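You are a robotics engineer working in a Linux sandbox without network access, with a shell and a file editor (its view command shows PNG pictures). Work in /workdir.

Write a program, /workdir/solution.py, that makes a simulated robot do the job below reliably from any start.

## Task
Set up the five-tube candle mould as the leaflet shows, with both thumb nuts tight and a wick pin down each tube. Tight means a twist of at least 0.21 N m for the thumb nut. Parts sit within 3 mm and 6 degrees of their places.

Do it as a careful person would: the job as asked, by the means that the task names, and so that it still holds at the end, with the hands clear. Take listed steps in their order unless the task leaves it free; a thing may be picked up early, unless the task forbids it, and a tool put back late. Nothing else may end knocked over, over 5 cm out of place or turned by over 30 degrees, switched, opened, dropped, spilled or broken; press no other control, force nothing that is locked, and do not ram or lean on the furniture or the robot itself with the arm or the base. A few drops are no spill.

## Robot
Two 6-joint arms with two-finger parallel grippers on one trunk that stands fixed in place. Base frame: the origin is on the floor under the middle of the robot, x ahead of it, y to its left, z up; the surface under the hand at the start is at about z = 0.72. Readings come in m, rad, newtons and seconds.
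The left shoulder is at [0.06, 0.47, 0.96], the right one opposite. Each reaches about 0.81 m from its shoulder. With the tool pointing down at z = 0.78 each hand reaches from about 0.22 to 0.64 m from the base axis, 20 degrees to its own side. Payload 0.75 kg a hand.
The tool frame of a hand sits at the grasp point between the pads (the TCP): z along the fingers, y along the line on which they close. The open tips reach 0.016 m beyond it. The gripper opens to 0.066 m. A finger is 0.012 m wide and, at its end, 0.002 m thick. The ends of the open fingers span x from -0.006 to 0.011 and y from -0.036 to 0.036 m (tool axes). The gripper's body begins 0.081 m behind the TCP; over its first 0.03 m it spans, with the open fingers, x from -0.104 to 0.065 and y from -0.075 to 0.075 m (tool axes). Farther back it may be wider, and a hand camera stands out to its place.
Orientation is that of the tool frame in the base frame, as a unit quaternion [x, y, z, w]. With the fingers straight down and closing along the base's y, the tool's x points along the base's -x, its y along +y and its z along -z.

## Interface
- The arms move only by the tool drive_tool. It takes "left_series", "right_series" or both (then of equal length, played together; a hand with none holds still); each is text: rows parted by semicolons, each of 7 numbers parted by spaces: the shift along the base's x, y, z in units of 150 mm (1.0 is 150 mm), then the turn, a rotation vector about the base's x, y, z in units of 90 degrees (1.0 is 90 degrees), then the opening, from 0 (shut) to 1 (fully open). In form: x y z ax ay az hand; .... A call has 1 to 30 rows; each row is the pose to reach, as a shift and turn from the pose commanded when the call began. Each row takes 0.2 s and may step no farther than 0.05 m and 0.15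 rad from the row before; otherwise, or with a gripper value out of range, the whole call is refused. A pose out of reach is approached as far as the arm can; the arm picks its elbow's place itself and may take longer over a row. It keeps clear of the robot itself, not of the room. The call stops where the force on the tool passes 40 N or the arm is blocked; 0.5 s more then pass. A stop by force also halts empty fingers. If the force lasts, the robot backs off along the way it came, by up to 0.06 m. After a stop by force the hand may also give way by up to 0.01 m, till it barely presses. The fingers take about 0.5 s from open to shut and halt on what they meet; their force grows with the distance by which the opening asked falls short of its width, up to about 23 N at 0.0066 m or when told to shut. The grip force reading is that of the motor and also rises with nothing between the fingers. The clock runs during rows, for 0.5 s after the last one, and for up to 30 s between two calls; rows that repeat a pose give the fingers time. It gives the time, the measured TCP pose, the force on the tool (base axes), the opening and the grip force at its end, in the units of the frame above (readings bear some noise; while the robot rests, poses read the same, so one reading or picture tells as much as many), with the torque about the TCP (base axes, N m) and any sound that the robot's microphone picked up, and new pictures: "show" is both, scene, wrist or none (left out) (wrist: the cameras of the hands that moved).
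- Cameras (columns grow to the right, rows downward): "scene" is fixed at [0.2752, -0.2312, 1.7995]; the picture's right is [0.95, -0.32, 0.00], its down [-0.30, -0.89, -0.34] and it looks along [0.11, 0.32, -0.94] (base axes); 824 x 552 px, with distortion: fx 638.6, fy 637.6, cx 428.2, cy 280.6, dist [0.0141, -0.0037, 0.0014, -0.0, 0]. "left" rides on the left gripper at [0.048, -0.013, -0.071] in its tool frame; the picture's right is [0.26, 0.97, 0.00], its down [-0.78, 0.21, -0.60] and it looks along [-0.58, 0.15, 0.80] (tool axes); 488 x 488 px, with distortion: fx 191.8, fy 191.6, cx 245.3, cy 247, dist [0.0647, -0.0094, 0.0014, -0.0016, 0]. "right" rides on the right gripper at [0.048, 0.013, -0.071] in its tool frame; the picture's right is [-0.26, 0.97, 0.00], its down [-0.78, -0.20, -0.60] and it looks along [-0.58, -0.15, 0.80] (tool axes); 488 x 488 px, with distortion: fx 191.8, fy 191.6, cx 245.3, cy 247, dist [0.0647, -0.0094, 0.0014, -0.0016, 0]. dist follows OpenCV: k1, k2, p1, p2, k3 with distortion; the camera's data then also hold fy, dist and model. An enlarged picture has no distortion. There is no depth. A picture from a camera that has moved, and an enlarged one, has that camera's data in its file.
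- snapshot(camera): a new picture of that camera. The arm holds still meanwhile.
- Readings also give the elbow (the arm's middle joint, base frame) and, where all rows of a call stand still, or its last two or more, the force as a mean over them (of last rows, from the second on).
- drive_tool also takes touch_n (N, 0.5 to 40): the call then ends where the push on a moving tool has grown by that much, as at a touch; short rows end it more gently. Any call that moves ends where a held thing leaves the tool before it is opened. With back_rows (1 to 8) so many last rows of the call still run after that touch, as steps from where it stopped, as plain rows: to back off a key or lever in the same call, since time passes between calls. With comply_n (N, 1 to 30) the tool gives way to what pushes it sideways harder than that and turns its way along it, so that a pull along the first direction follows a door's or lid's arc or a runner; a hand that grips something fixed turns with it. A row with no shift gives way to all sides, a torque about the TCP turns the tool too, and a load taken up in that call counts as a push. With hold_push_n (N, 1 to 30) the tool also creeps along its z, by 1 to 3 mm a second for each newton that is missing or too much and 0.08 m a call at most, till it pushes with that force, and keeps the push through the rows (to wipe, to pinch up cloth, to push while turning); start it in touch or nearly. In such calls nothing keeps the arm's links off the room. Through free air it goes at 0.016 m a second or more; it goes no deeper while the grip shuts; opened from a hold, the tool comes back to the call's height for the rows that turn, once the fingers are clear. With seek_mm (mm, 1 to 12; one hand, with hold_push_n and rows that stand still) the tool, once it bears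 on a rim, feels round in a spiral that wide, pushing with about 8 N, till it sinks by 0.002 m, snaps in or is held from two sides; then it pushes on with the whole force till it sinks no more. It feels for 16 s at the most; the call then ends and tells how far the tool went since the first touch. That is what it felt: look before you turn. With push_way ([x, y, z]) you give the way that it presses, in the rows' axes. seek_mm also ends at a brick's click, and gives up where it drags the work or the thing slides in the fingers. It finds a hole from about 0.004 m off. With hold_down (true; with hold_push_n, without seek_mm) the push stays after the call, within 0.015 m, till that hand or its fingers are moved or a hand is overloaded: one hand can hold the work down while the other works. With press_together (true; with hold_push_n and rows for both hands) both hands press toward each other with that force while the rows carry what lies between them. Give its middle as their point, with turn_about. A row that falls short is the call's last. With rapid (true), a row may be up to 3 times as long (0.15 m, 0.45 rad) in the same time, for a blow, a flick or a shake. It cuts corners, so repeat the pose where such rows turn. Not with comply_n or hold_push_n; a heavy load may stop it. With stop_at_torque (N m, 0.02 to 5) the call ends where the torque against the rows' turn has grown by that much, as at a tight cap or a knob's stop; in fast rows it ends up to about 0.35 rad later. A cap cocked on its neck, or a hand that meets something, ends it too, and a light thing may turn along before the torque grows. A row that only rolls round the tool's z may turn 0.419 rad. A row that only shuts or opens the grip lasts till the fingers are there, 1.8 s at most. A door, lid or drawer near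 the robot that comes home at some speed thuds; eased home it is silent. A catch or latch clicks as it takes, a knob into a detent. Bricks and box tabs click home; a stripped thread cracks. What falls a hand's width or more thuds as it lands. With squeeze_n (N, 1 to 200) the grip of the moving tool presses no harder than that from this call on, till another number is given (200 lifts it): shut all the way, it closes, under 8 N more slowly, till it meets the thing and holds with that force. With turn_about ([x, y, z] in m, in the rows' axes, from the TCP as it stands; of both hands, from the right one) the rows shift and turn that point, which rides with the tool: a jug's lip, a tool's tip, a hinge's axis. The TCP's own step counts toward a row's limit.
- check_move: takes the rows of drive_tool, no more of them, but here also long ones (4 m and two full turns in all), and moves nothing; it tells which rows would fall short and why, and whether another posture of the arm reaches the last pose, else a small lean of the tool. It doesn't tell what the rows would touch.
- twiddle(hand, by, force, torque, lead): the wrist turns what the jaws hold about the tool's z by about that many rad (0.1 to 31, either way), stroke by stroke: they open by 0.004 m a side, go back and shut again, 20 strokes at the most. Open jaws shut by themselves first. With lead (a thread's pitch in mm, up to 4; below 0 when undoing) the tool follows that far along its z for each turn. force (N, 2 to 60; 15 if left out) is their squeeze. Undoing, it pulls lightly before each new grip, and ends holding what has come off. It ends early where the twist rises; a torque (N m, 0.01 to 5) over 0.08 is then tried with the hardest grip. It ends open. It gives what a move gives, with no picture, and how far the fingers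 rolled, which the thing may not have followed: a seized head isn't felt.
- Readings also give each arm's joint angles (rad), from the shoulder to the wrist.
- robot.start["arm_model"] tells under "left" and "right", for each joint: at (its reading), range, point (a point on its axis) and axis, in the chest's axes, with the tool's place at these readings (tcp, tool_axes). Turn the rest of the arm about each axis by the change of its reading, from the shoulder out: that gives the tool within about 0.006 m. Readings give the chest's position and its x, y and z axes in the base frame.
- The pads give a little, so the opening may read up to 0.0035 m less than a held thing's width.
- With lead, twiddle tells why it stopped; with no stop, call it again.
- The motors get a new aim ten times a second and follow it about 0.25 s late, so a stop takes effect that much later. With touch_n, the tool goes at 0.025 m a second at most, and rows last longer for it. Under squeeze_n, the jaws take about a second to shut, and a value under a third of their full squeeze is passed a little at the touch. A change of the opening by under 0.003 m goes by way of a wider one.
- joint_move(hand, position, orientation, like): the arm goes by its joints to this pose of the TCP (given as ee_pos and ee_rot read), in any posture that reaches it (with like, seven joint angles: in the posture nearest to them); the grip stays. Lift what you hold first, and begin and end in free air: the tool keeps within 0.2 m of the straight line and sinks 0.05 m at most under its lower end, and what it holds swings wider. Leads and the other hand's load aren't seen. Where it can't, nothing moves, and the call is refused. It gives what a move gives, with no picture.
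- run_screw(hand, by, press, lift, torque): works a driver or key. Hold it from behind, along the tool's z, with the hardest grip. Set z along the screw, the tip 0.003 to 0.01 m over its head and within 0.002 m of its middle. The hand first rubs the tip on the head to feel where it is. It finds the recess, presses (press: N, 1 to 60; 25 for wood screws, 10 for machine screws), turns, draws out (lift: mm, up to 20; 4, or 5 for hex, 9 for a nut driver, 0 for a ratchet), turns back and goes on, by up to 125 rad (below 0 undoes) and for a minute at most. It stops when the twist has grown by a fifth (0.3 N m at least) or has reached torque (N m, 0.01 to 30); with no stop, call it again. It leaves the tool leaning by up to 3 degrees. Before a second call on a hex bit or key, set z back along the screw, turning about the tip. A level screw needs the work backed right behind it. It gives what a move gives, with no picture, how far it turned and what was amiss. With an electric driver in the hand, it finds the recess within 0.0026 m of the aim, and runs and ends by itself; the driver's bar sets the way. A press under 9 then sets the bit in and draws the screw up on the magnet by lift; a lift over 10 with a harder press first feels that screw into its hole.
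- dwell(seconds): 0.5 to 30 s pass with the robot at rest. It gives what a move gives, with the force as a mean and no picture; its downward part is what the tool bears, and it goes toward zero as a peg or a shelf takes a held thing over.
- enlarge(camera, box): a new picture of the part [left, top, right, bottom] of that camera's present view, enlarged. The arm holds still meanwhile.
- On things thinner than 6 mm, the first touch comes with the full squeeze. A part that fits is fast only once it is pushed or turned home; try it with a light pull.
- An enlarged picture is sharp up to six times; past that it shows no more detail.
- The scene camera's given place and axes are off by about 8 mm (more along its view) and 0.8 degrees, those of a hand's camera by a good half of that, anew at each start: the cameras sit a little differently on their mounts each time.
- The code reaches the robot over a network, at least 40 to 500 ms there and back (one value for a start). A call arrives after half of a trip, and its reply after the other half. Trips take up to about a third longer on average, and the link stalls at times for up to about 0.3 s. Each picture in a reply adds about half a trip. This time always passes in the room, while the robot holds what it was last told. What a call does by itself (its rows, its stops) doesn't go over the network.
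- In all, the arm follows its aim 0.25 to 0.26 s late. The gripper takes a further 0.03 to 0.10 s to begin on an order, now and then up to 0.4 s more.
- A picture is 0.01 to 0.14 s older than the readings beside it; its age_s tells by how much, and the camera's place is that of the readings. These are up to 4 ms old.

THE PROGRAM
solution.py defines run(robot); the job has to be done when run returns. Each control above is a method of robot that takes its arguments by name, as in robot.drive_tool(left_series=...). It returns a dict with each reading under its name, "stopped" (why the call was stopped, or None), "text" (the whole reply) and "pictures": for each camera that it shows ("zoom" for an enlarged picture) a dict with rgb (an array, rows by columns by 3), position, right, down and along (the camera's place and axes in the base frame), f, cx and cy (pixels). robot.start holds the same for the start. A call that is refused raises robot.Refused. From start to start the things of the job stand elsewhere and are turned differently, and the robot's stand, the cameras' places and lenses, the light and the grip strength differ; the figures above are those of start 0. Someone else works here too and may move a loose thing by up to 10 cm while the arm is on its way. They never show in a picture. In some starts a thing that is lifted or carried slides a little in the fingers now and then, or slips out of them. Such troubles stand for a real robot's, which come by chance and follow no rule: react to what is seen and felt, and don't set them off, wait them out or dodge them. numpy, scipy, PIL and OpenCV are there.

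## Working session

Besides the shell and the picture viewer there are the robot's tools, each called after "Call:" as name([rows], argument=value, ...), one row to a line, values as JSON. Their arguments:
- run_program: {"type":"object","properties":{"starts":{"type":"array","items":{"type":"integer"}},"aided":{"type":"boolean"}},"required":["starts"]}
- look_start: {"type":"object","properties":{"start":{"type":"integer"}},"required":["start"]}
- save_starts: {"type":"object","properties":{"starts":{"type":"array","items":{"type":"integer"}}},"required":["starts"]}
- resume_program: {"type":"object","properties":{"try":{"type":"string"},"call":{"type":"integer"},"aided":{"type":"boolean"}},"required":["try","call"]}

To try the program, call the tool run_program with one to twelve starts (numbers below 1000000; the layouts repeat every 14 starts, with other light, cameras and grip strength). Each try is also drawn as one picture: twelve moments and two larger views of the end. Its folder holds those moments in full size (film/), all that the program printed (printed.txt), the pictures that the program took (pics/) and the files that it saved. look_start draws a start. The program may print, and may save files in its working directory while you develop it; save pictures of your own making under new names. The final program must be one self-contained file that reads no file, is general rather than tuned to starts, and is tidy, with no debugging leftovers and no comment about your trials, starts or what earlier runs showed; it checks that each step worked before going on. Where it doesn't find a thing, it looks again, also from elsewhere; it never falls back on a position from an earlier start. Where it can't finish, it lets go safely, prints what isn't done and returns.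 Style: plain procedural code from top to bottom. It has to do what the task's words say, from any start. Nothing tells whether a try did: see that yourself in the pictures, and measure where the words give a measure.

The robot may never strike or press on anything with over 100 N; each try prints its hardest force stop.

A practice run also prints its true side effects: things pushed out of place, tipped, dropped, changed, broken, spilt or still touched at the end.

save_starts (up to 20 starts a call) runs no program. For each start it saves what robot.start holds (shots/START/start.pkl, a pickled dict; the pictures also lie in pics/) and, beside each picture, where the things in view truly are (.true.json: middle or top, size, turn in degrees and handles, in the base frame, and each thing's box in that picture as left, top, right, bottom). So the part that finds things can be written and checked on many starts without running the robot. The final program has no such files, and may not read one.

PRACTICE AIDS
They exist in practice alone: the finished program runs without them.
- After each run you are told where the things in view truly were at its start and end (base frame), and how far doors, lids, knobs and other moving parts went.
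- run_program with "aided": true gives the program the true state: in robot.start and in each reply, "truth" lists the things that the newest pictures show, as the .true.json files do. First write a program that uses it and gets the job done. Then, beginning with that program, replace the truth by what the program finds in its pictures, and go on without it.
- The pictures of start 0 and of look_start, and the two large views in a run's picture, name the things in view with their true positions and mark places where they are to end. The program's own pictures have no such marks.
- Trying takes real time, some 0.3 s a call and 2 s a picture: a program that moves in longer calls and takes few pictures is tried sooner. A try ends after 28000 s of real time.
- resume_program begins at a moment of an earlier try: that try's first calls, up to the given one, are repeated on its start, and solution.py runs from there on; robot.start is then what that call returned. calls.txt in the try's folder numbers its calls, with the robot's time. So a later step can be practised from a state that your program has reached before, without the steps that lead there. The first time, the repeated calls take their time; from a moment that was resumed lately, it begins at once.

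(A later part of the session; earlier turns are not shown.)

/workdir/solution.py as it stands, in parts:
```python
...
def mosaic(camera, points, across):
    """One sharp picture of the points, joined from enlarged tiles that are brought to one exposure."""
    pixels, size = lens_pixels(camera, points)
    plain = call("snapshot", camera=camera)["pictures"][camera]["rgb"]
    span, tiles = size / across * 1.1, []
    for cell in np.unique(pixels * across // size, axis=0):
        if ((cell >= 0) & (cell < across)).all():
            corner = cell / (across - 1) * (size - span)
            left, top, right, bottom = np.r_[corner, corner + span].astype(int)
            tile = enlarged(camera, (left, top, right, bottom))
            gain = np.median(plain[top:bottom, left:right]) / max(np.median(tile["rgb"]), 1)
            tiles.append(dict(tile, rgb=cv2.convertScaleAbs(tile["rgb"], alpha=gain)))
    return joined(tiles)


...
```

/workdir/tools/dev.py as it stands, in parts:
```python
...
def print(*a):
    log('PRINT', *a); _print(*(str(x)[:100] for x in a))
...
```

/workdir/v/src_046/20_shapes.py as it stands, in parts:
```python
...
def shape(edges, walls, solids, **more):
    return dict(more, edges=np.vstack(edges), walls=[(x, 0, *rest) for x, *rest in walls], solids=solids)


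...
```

View /tmp/end.png

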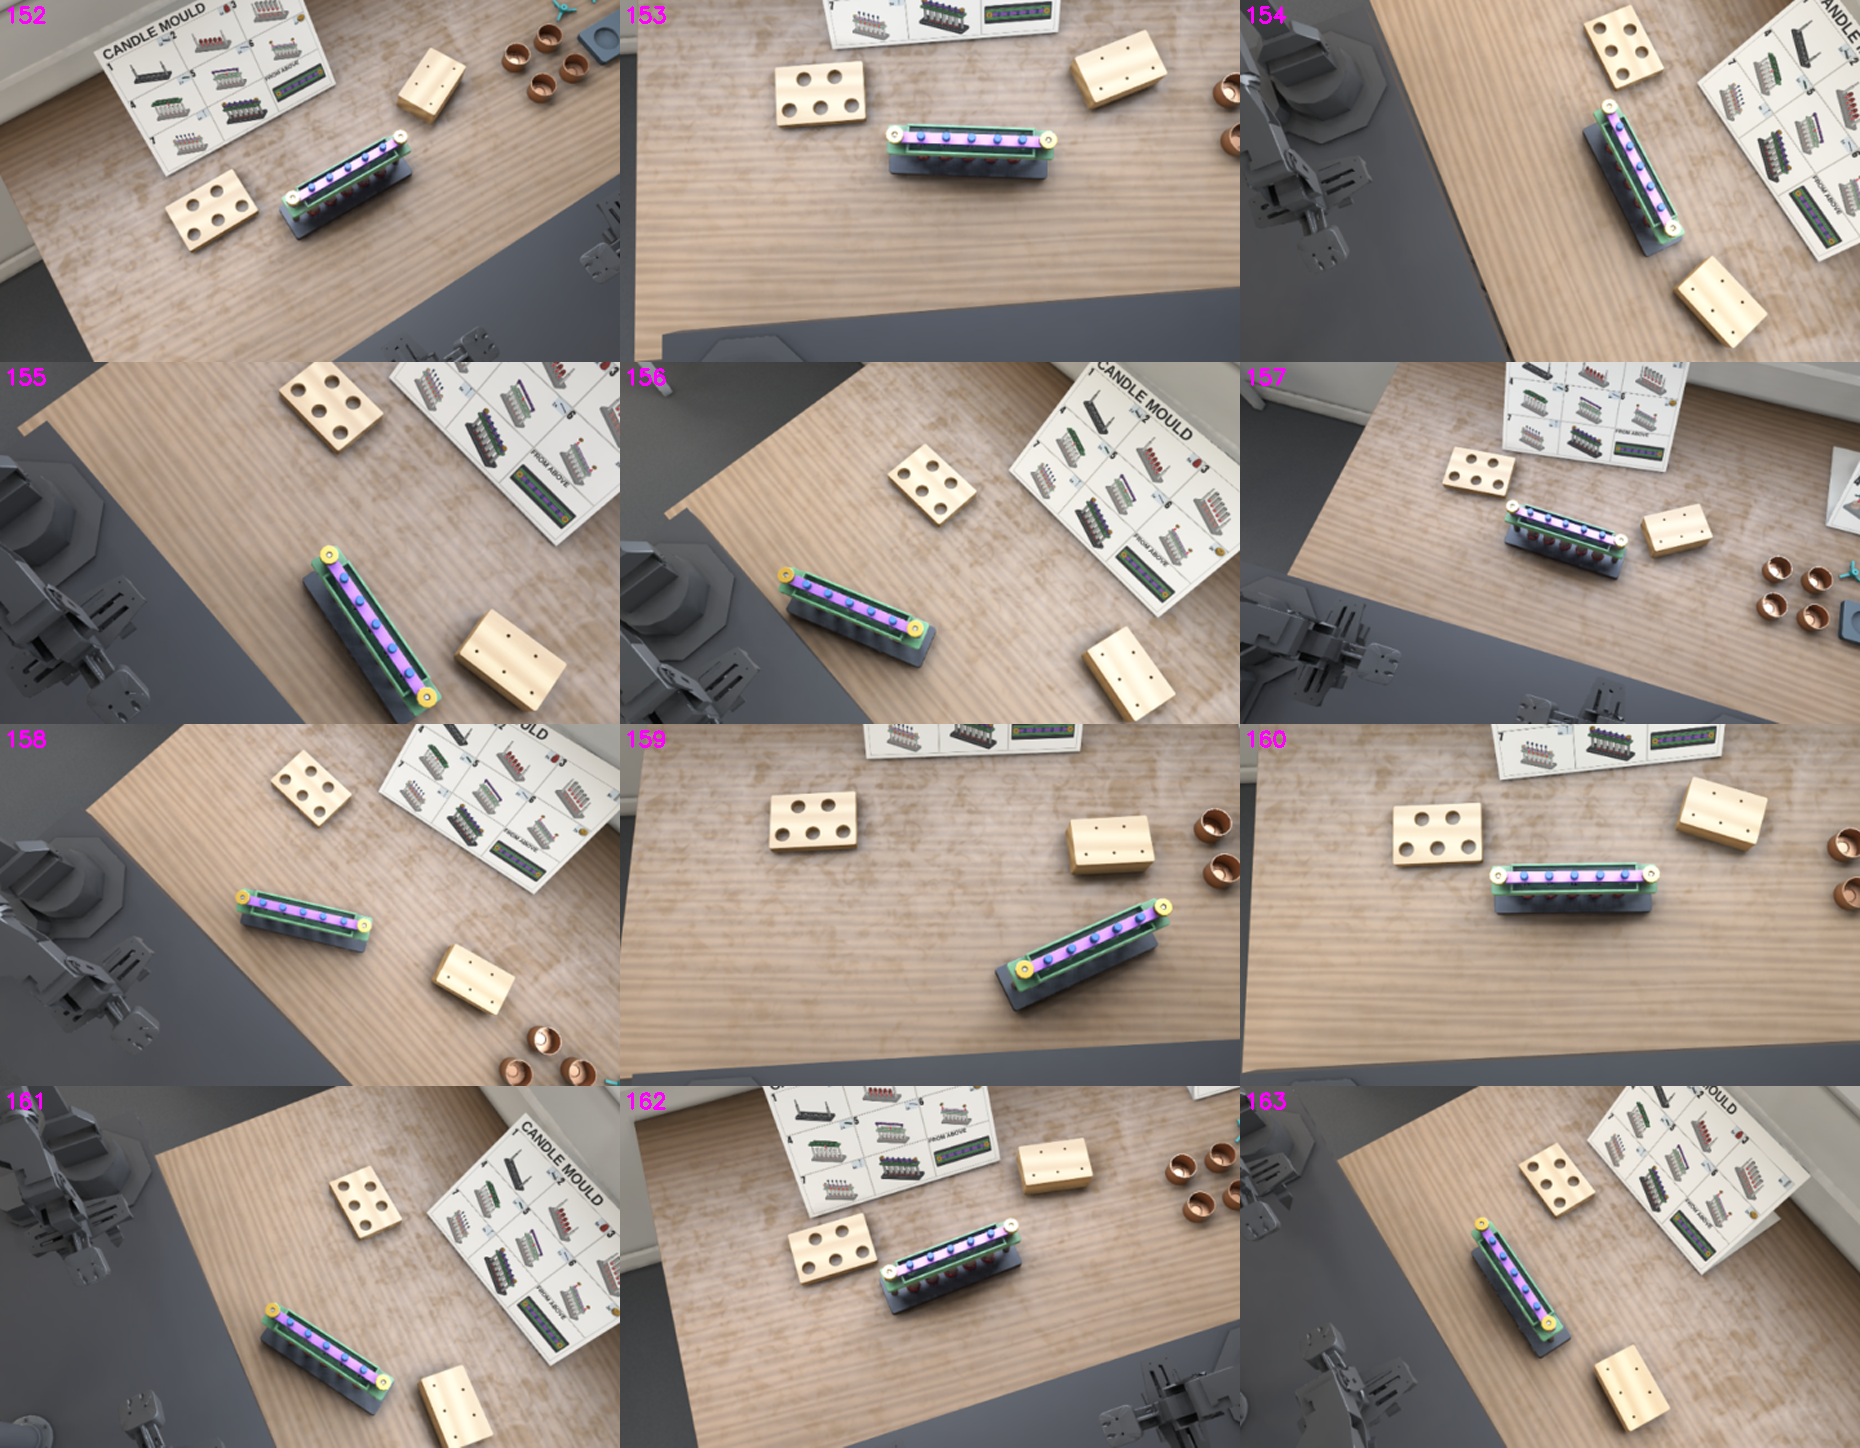

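View /tmp/last.png

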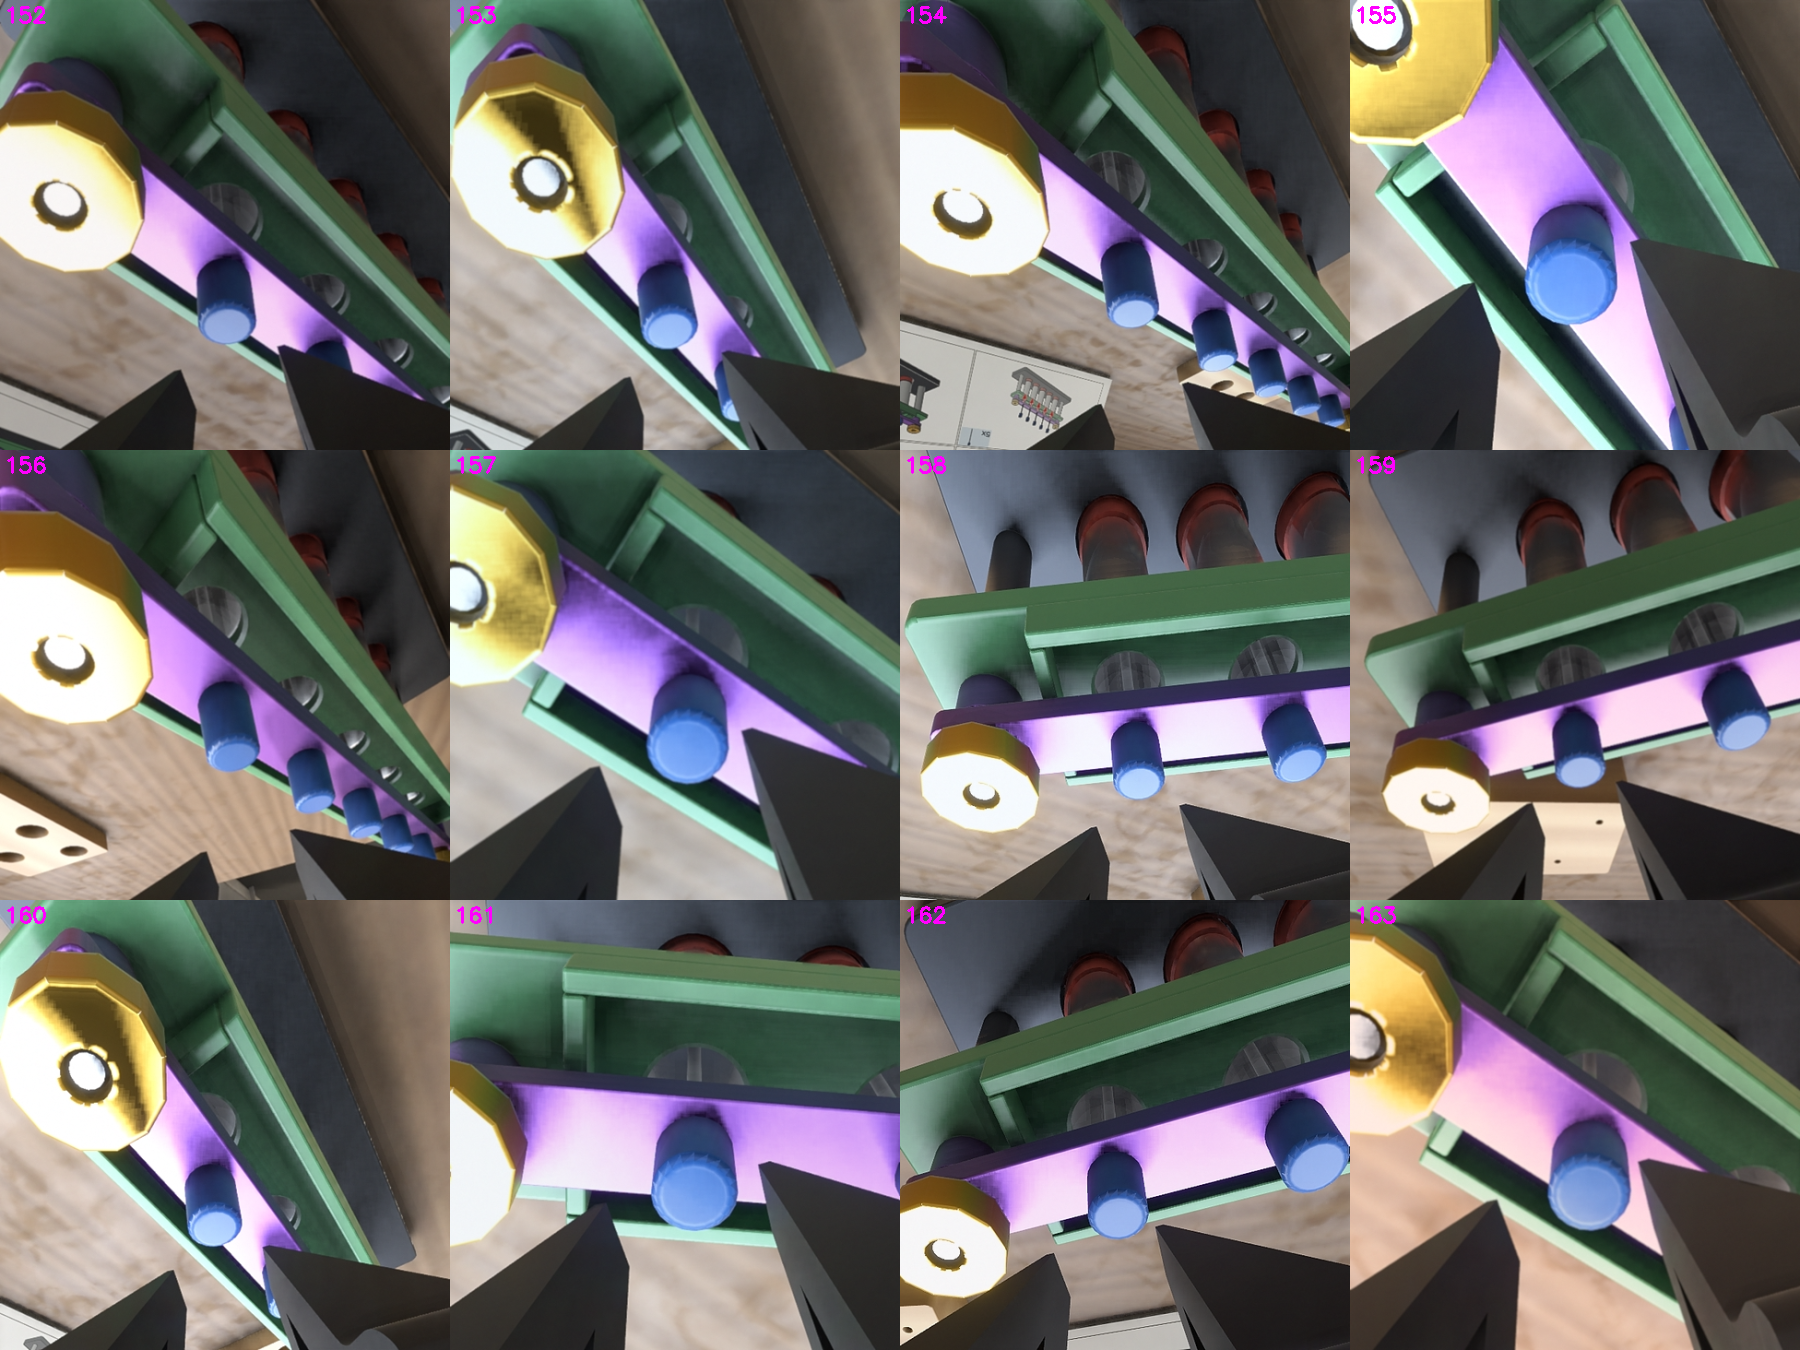

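```bash
cd /workdir && python3 - <<'E'
import cv2, glob, numpy as np, re, os
def tile(ims, cols, size, name):
    out = []
    for lab, im in ims:
        h, w = im.shape[:2]; s = min(size[0] / w, size[1] / h)
        im = cv2.resize(im, None, fx=s, fy=s, interpolation=cv2.INTER_CUBIC if s > 1 else cv2.INTER_AREA)
        c = np.zeros((size[1], size[0], 3), 'u1'); c[:im.shape[0], :im.shape[1]] = im[:size[1], :size[0]]
        cv2.putText(c, lab, (4, 22), 0, .6, (255, 0, 255), 2); out.append(c)
    while len(out) % cols: out.append(out[0] * 0)
    cv2.imwrite(name, np.vstack([np.hstack(out[i:i + cols]) for i in range(0, len(out), cols)]))
tile([(str(s), cv2.imread(sorted(glob.glob('runs/042_start%d/film/*' % s))[-1])[70:370, 80:560]) for s in (136,137,138,141,142,143,144,150,151)], 3, (560, 350), '/tmp/end42.png')
for s in (160, 163):
    L = [l.split() for l in open('runs/046_start%d/calls.txt' % s) if l[0].isdigit()]
    runs, cur = [], []
    for l in L:
        if l[3] == 'enlarge': cur.append(l)
        else:
            if len(cur) > 3: runs.append((int(cur[0][0]), float(cur[0][1]), len(cur)))
            cur = []
    print(s, runs)
    P = sorted(int(os.path.basename(f).split('_')[0]) for f in glob.glob('runs/046_start%d/pics/*.png' % s)); print(len(P), P[:12], P[-3:], len(L))
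E
```

```text
160 [(4, 9.7, 9), (52, 125.2, 9), (235, 441.1, 9), (263, 513.1, 9), (286, 577.4, 9), (553, 1095.5, 9), (608, 1182.1, 9), (670, 1285.3, 9), (1109, 2162.2, 9)]
334 [0, 0, 0, 4, 5, 6, 7, 8, 9, 10, 11, 12] [1420, 1421, 1445] 1384
163 [(4, 8.8, 7), (54, 121.9, 7), (173, 299.5, 7), (276, 490.1, 7), (448, 731.5, 7), (475, 770.1, 7), (528, 847.5, 7), (577, 915.8, 7), (919, 1573.1, 7)]
285 [0, 0, 0, 4, 5, 6, 7, 8, 9, 10, 11, 15] [1150, 1151, 1167] 1111
```

View /tmp/end42.png

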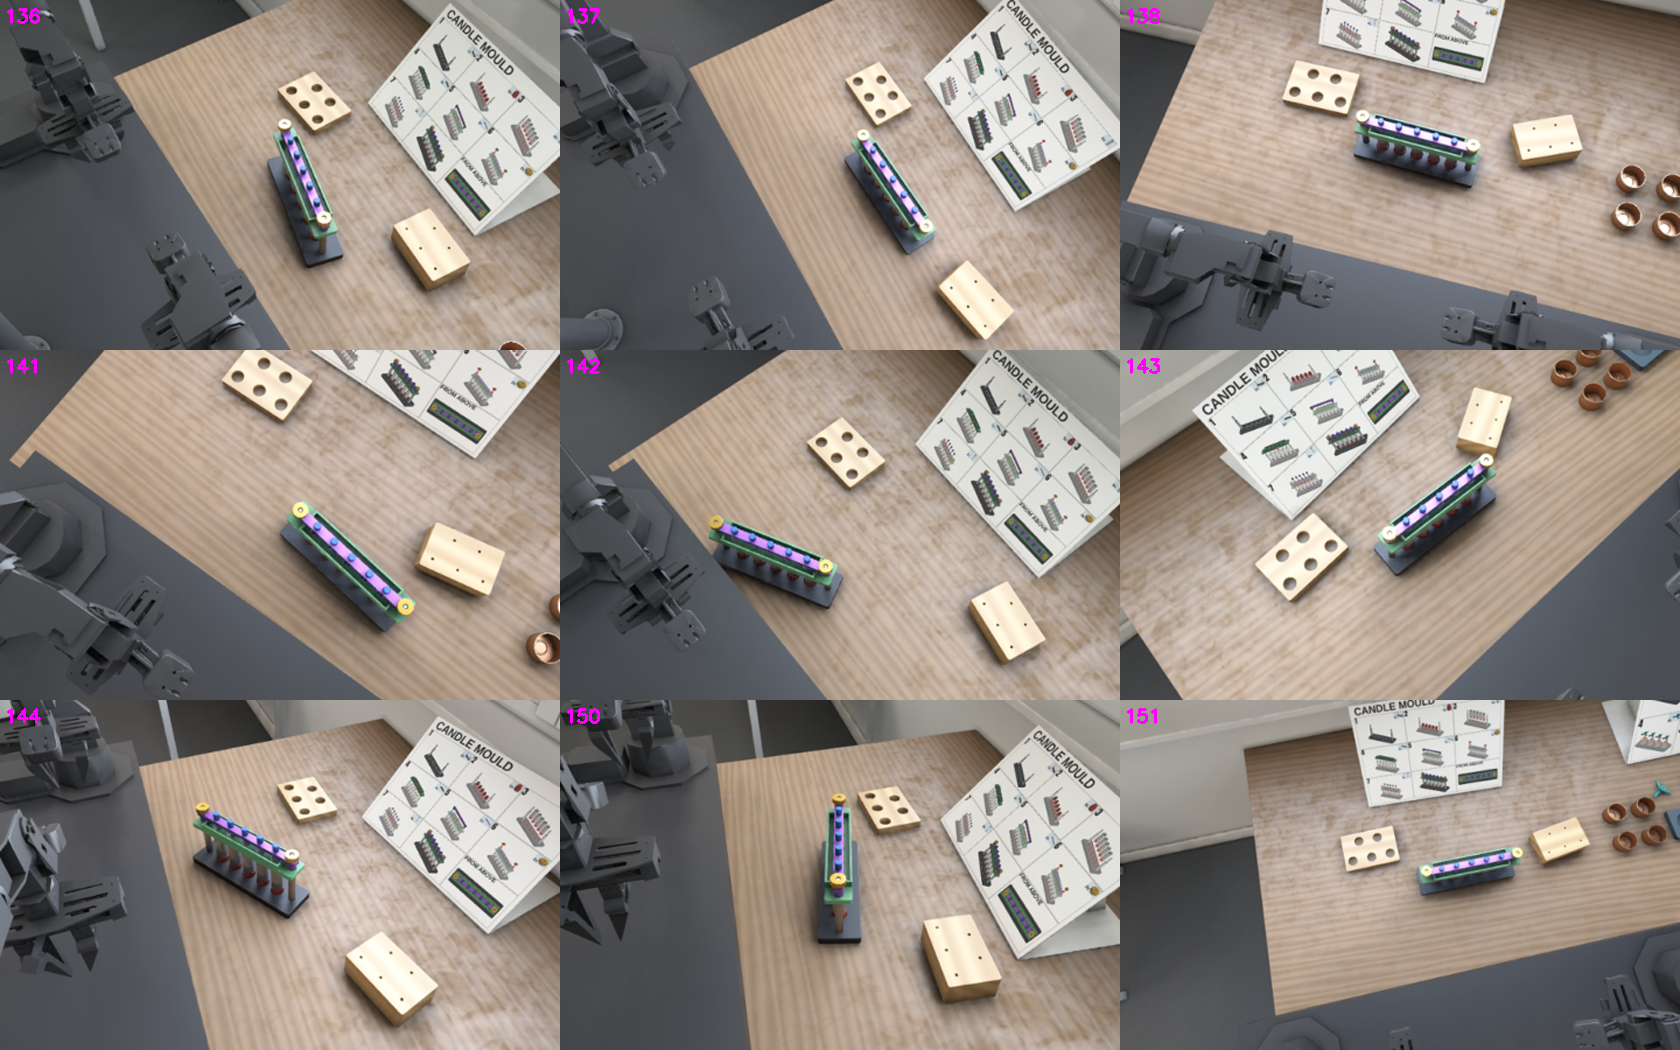

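View /workdir/runs/046_start163/film.png

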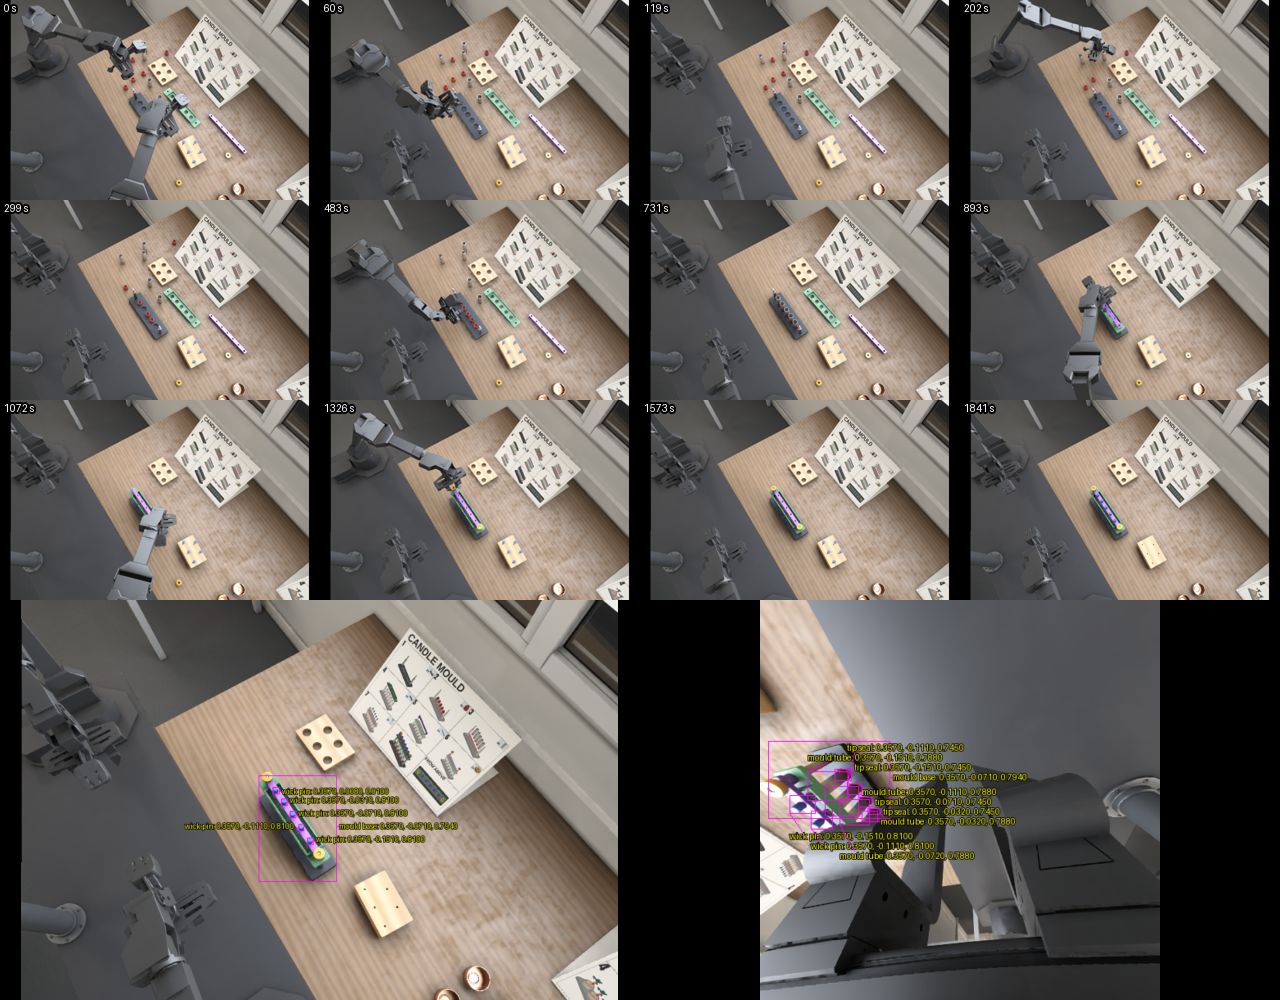

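```bash
cd /workdir && python3 - <<'E'
import cv2, glob, numpy as np, os, json
def tile(ims, cols, size, name):
    out = []
    for lab, im in ims:
        h, w = im.shape[:2]; s = min(size[0] / w, size[1] / h)
        im = cv2.resize(im, None, fx=s, fy=s, interpolation=cv2.INTER_AREA)
        c = np.zeros((size[1], size[0], 3), 'u1'); c[:im.shape[0], :im.shape[1]] = im[:size[1], :size[0]]
        cv2.putText(c, lab, (4, 18), 0, .5, (255, 0, 255), 2); out.append(c)
    while len(out) % cols: out.append(out[0] * 0)
    cv2.imwrite(name, np.vstack([np.hstack(out[i:i + cols]) for i in range(0, len(out), cols)]))
ims = []
for s, a, b in ((163, 455, 484), (160, 244, 296)):
    L = [l.split() for l in open('runs/046_start%d/calls.txt' % s) if l[0].isdigit()]
    C = [l for l in L if l[3] in ('enlarge', 'snapshot')]
    P = sorted(glob.glob('runs/046_start%d/pics/*.png' % s), key=lambda f: int(os.path.basename(f).split('_')[0]))[3:]
    print(len(C), len(P))
    ims += [('%d %ss' % (s, c[1]), cv2.imread(f)) for c, f in zip(C, P) if a <= int(c[0]) <= b]
tile(ims, 7, (270, 230), '/tmp/drop.png')
E
cmp solution.py runs/046_start163/solution.py && echo same
```

```text
282 282
331 331
same
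```

View /tmp/drop.png

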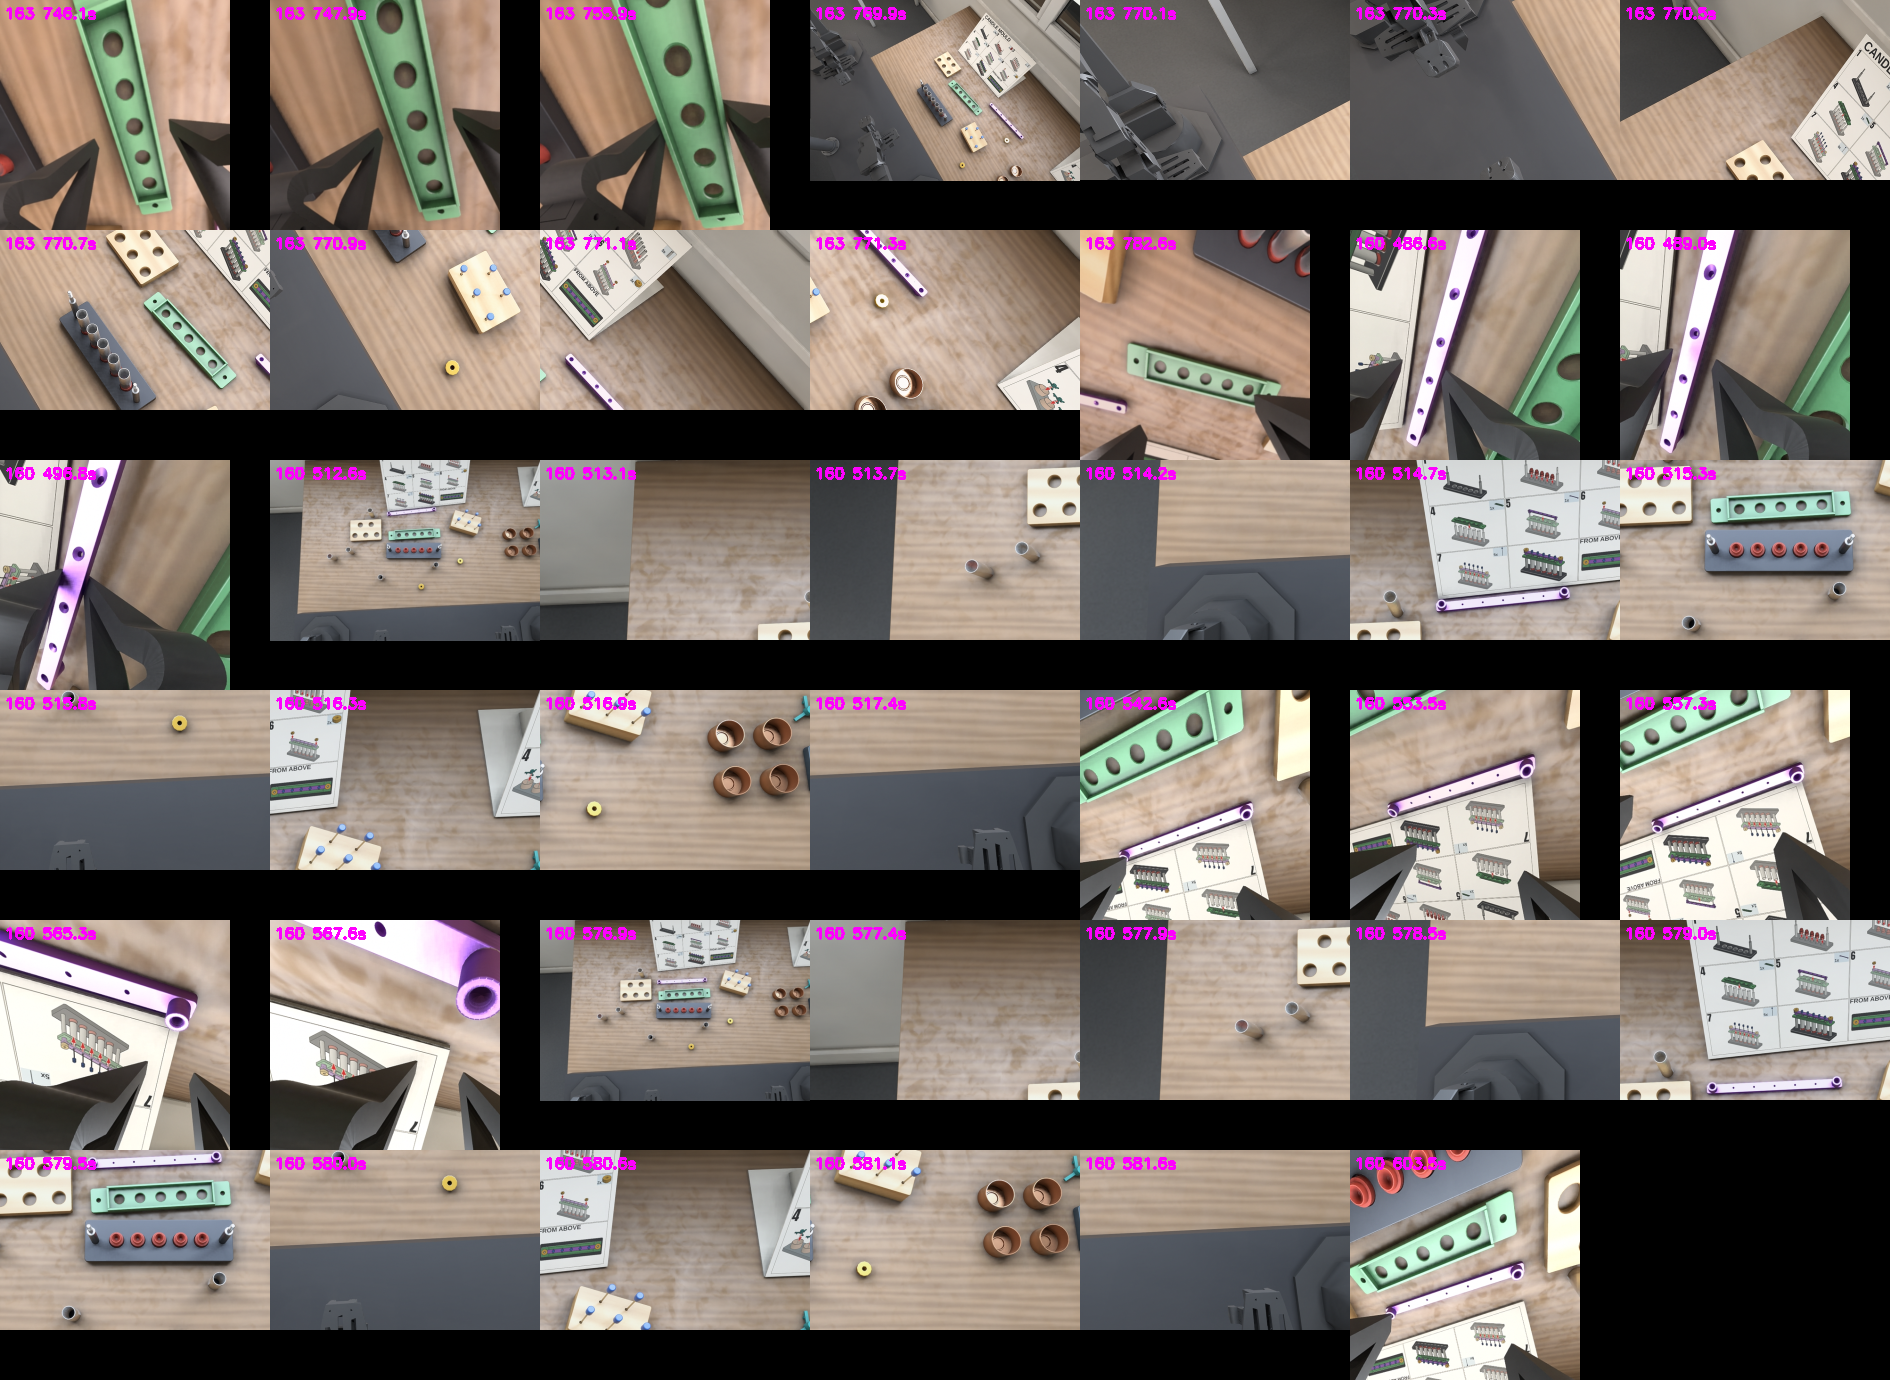

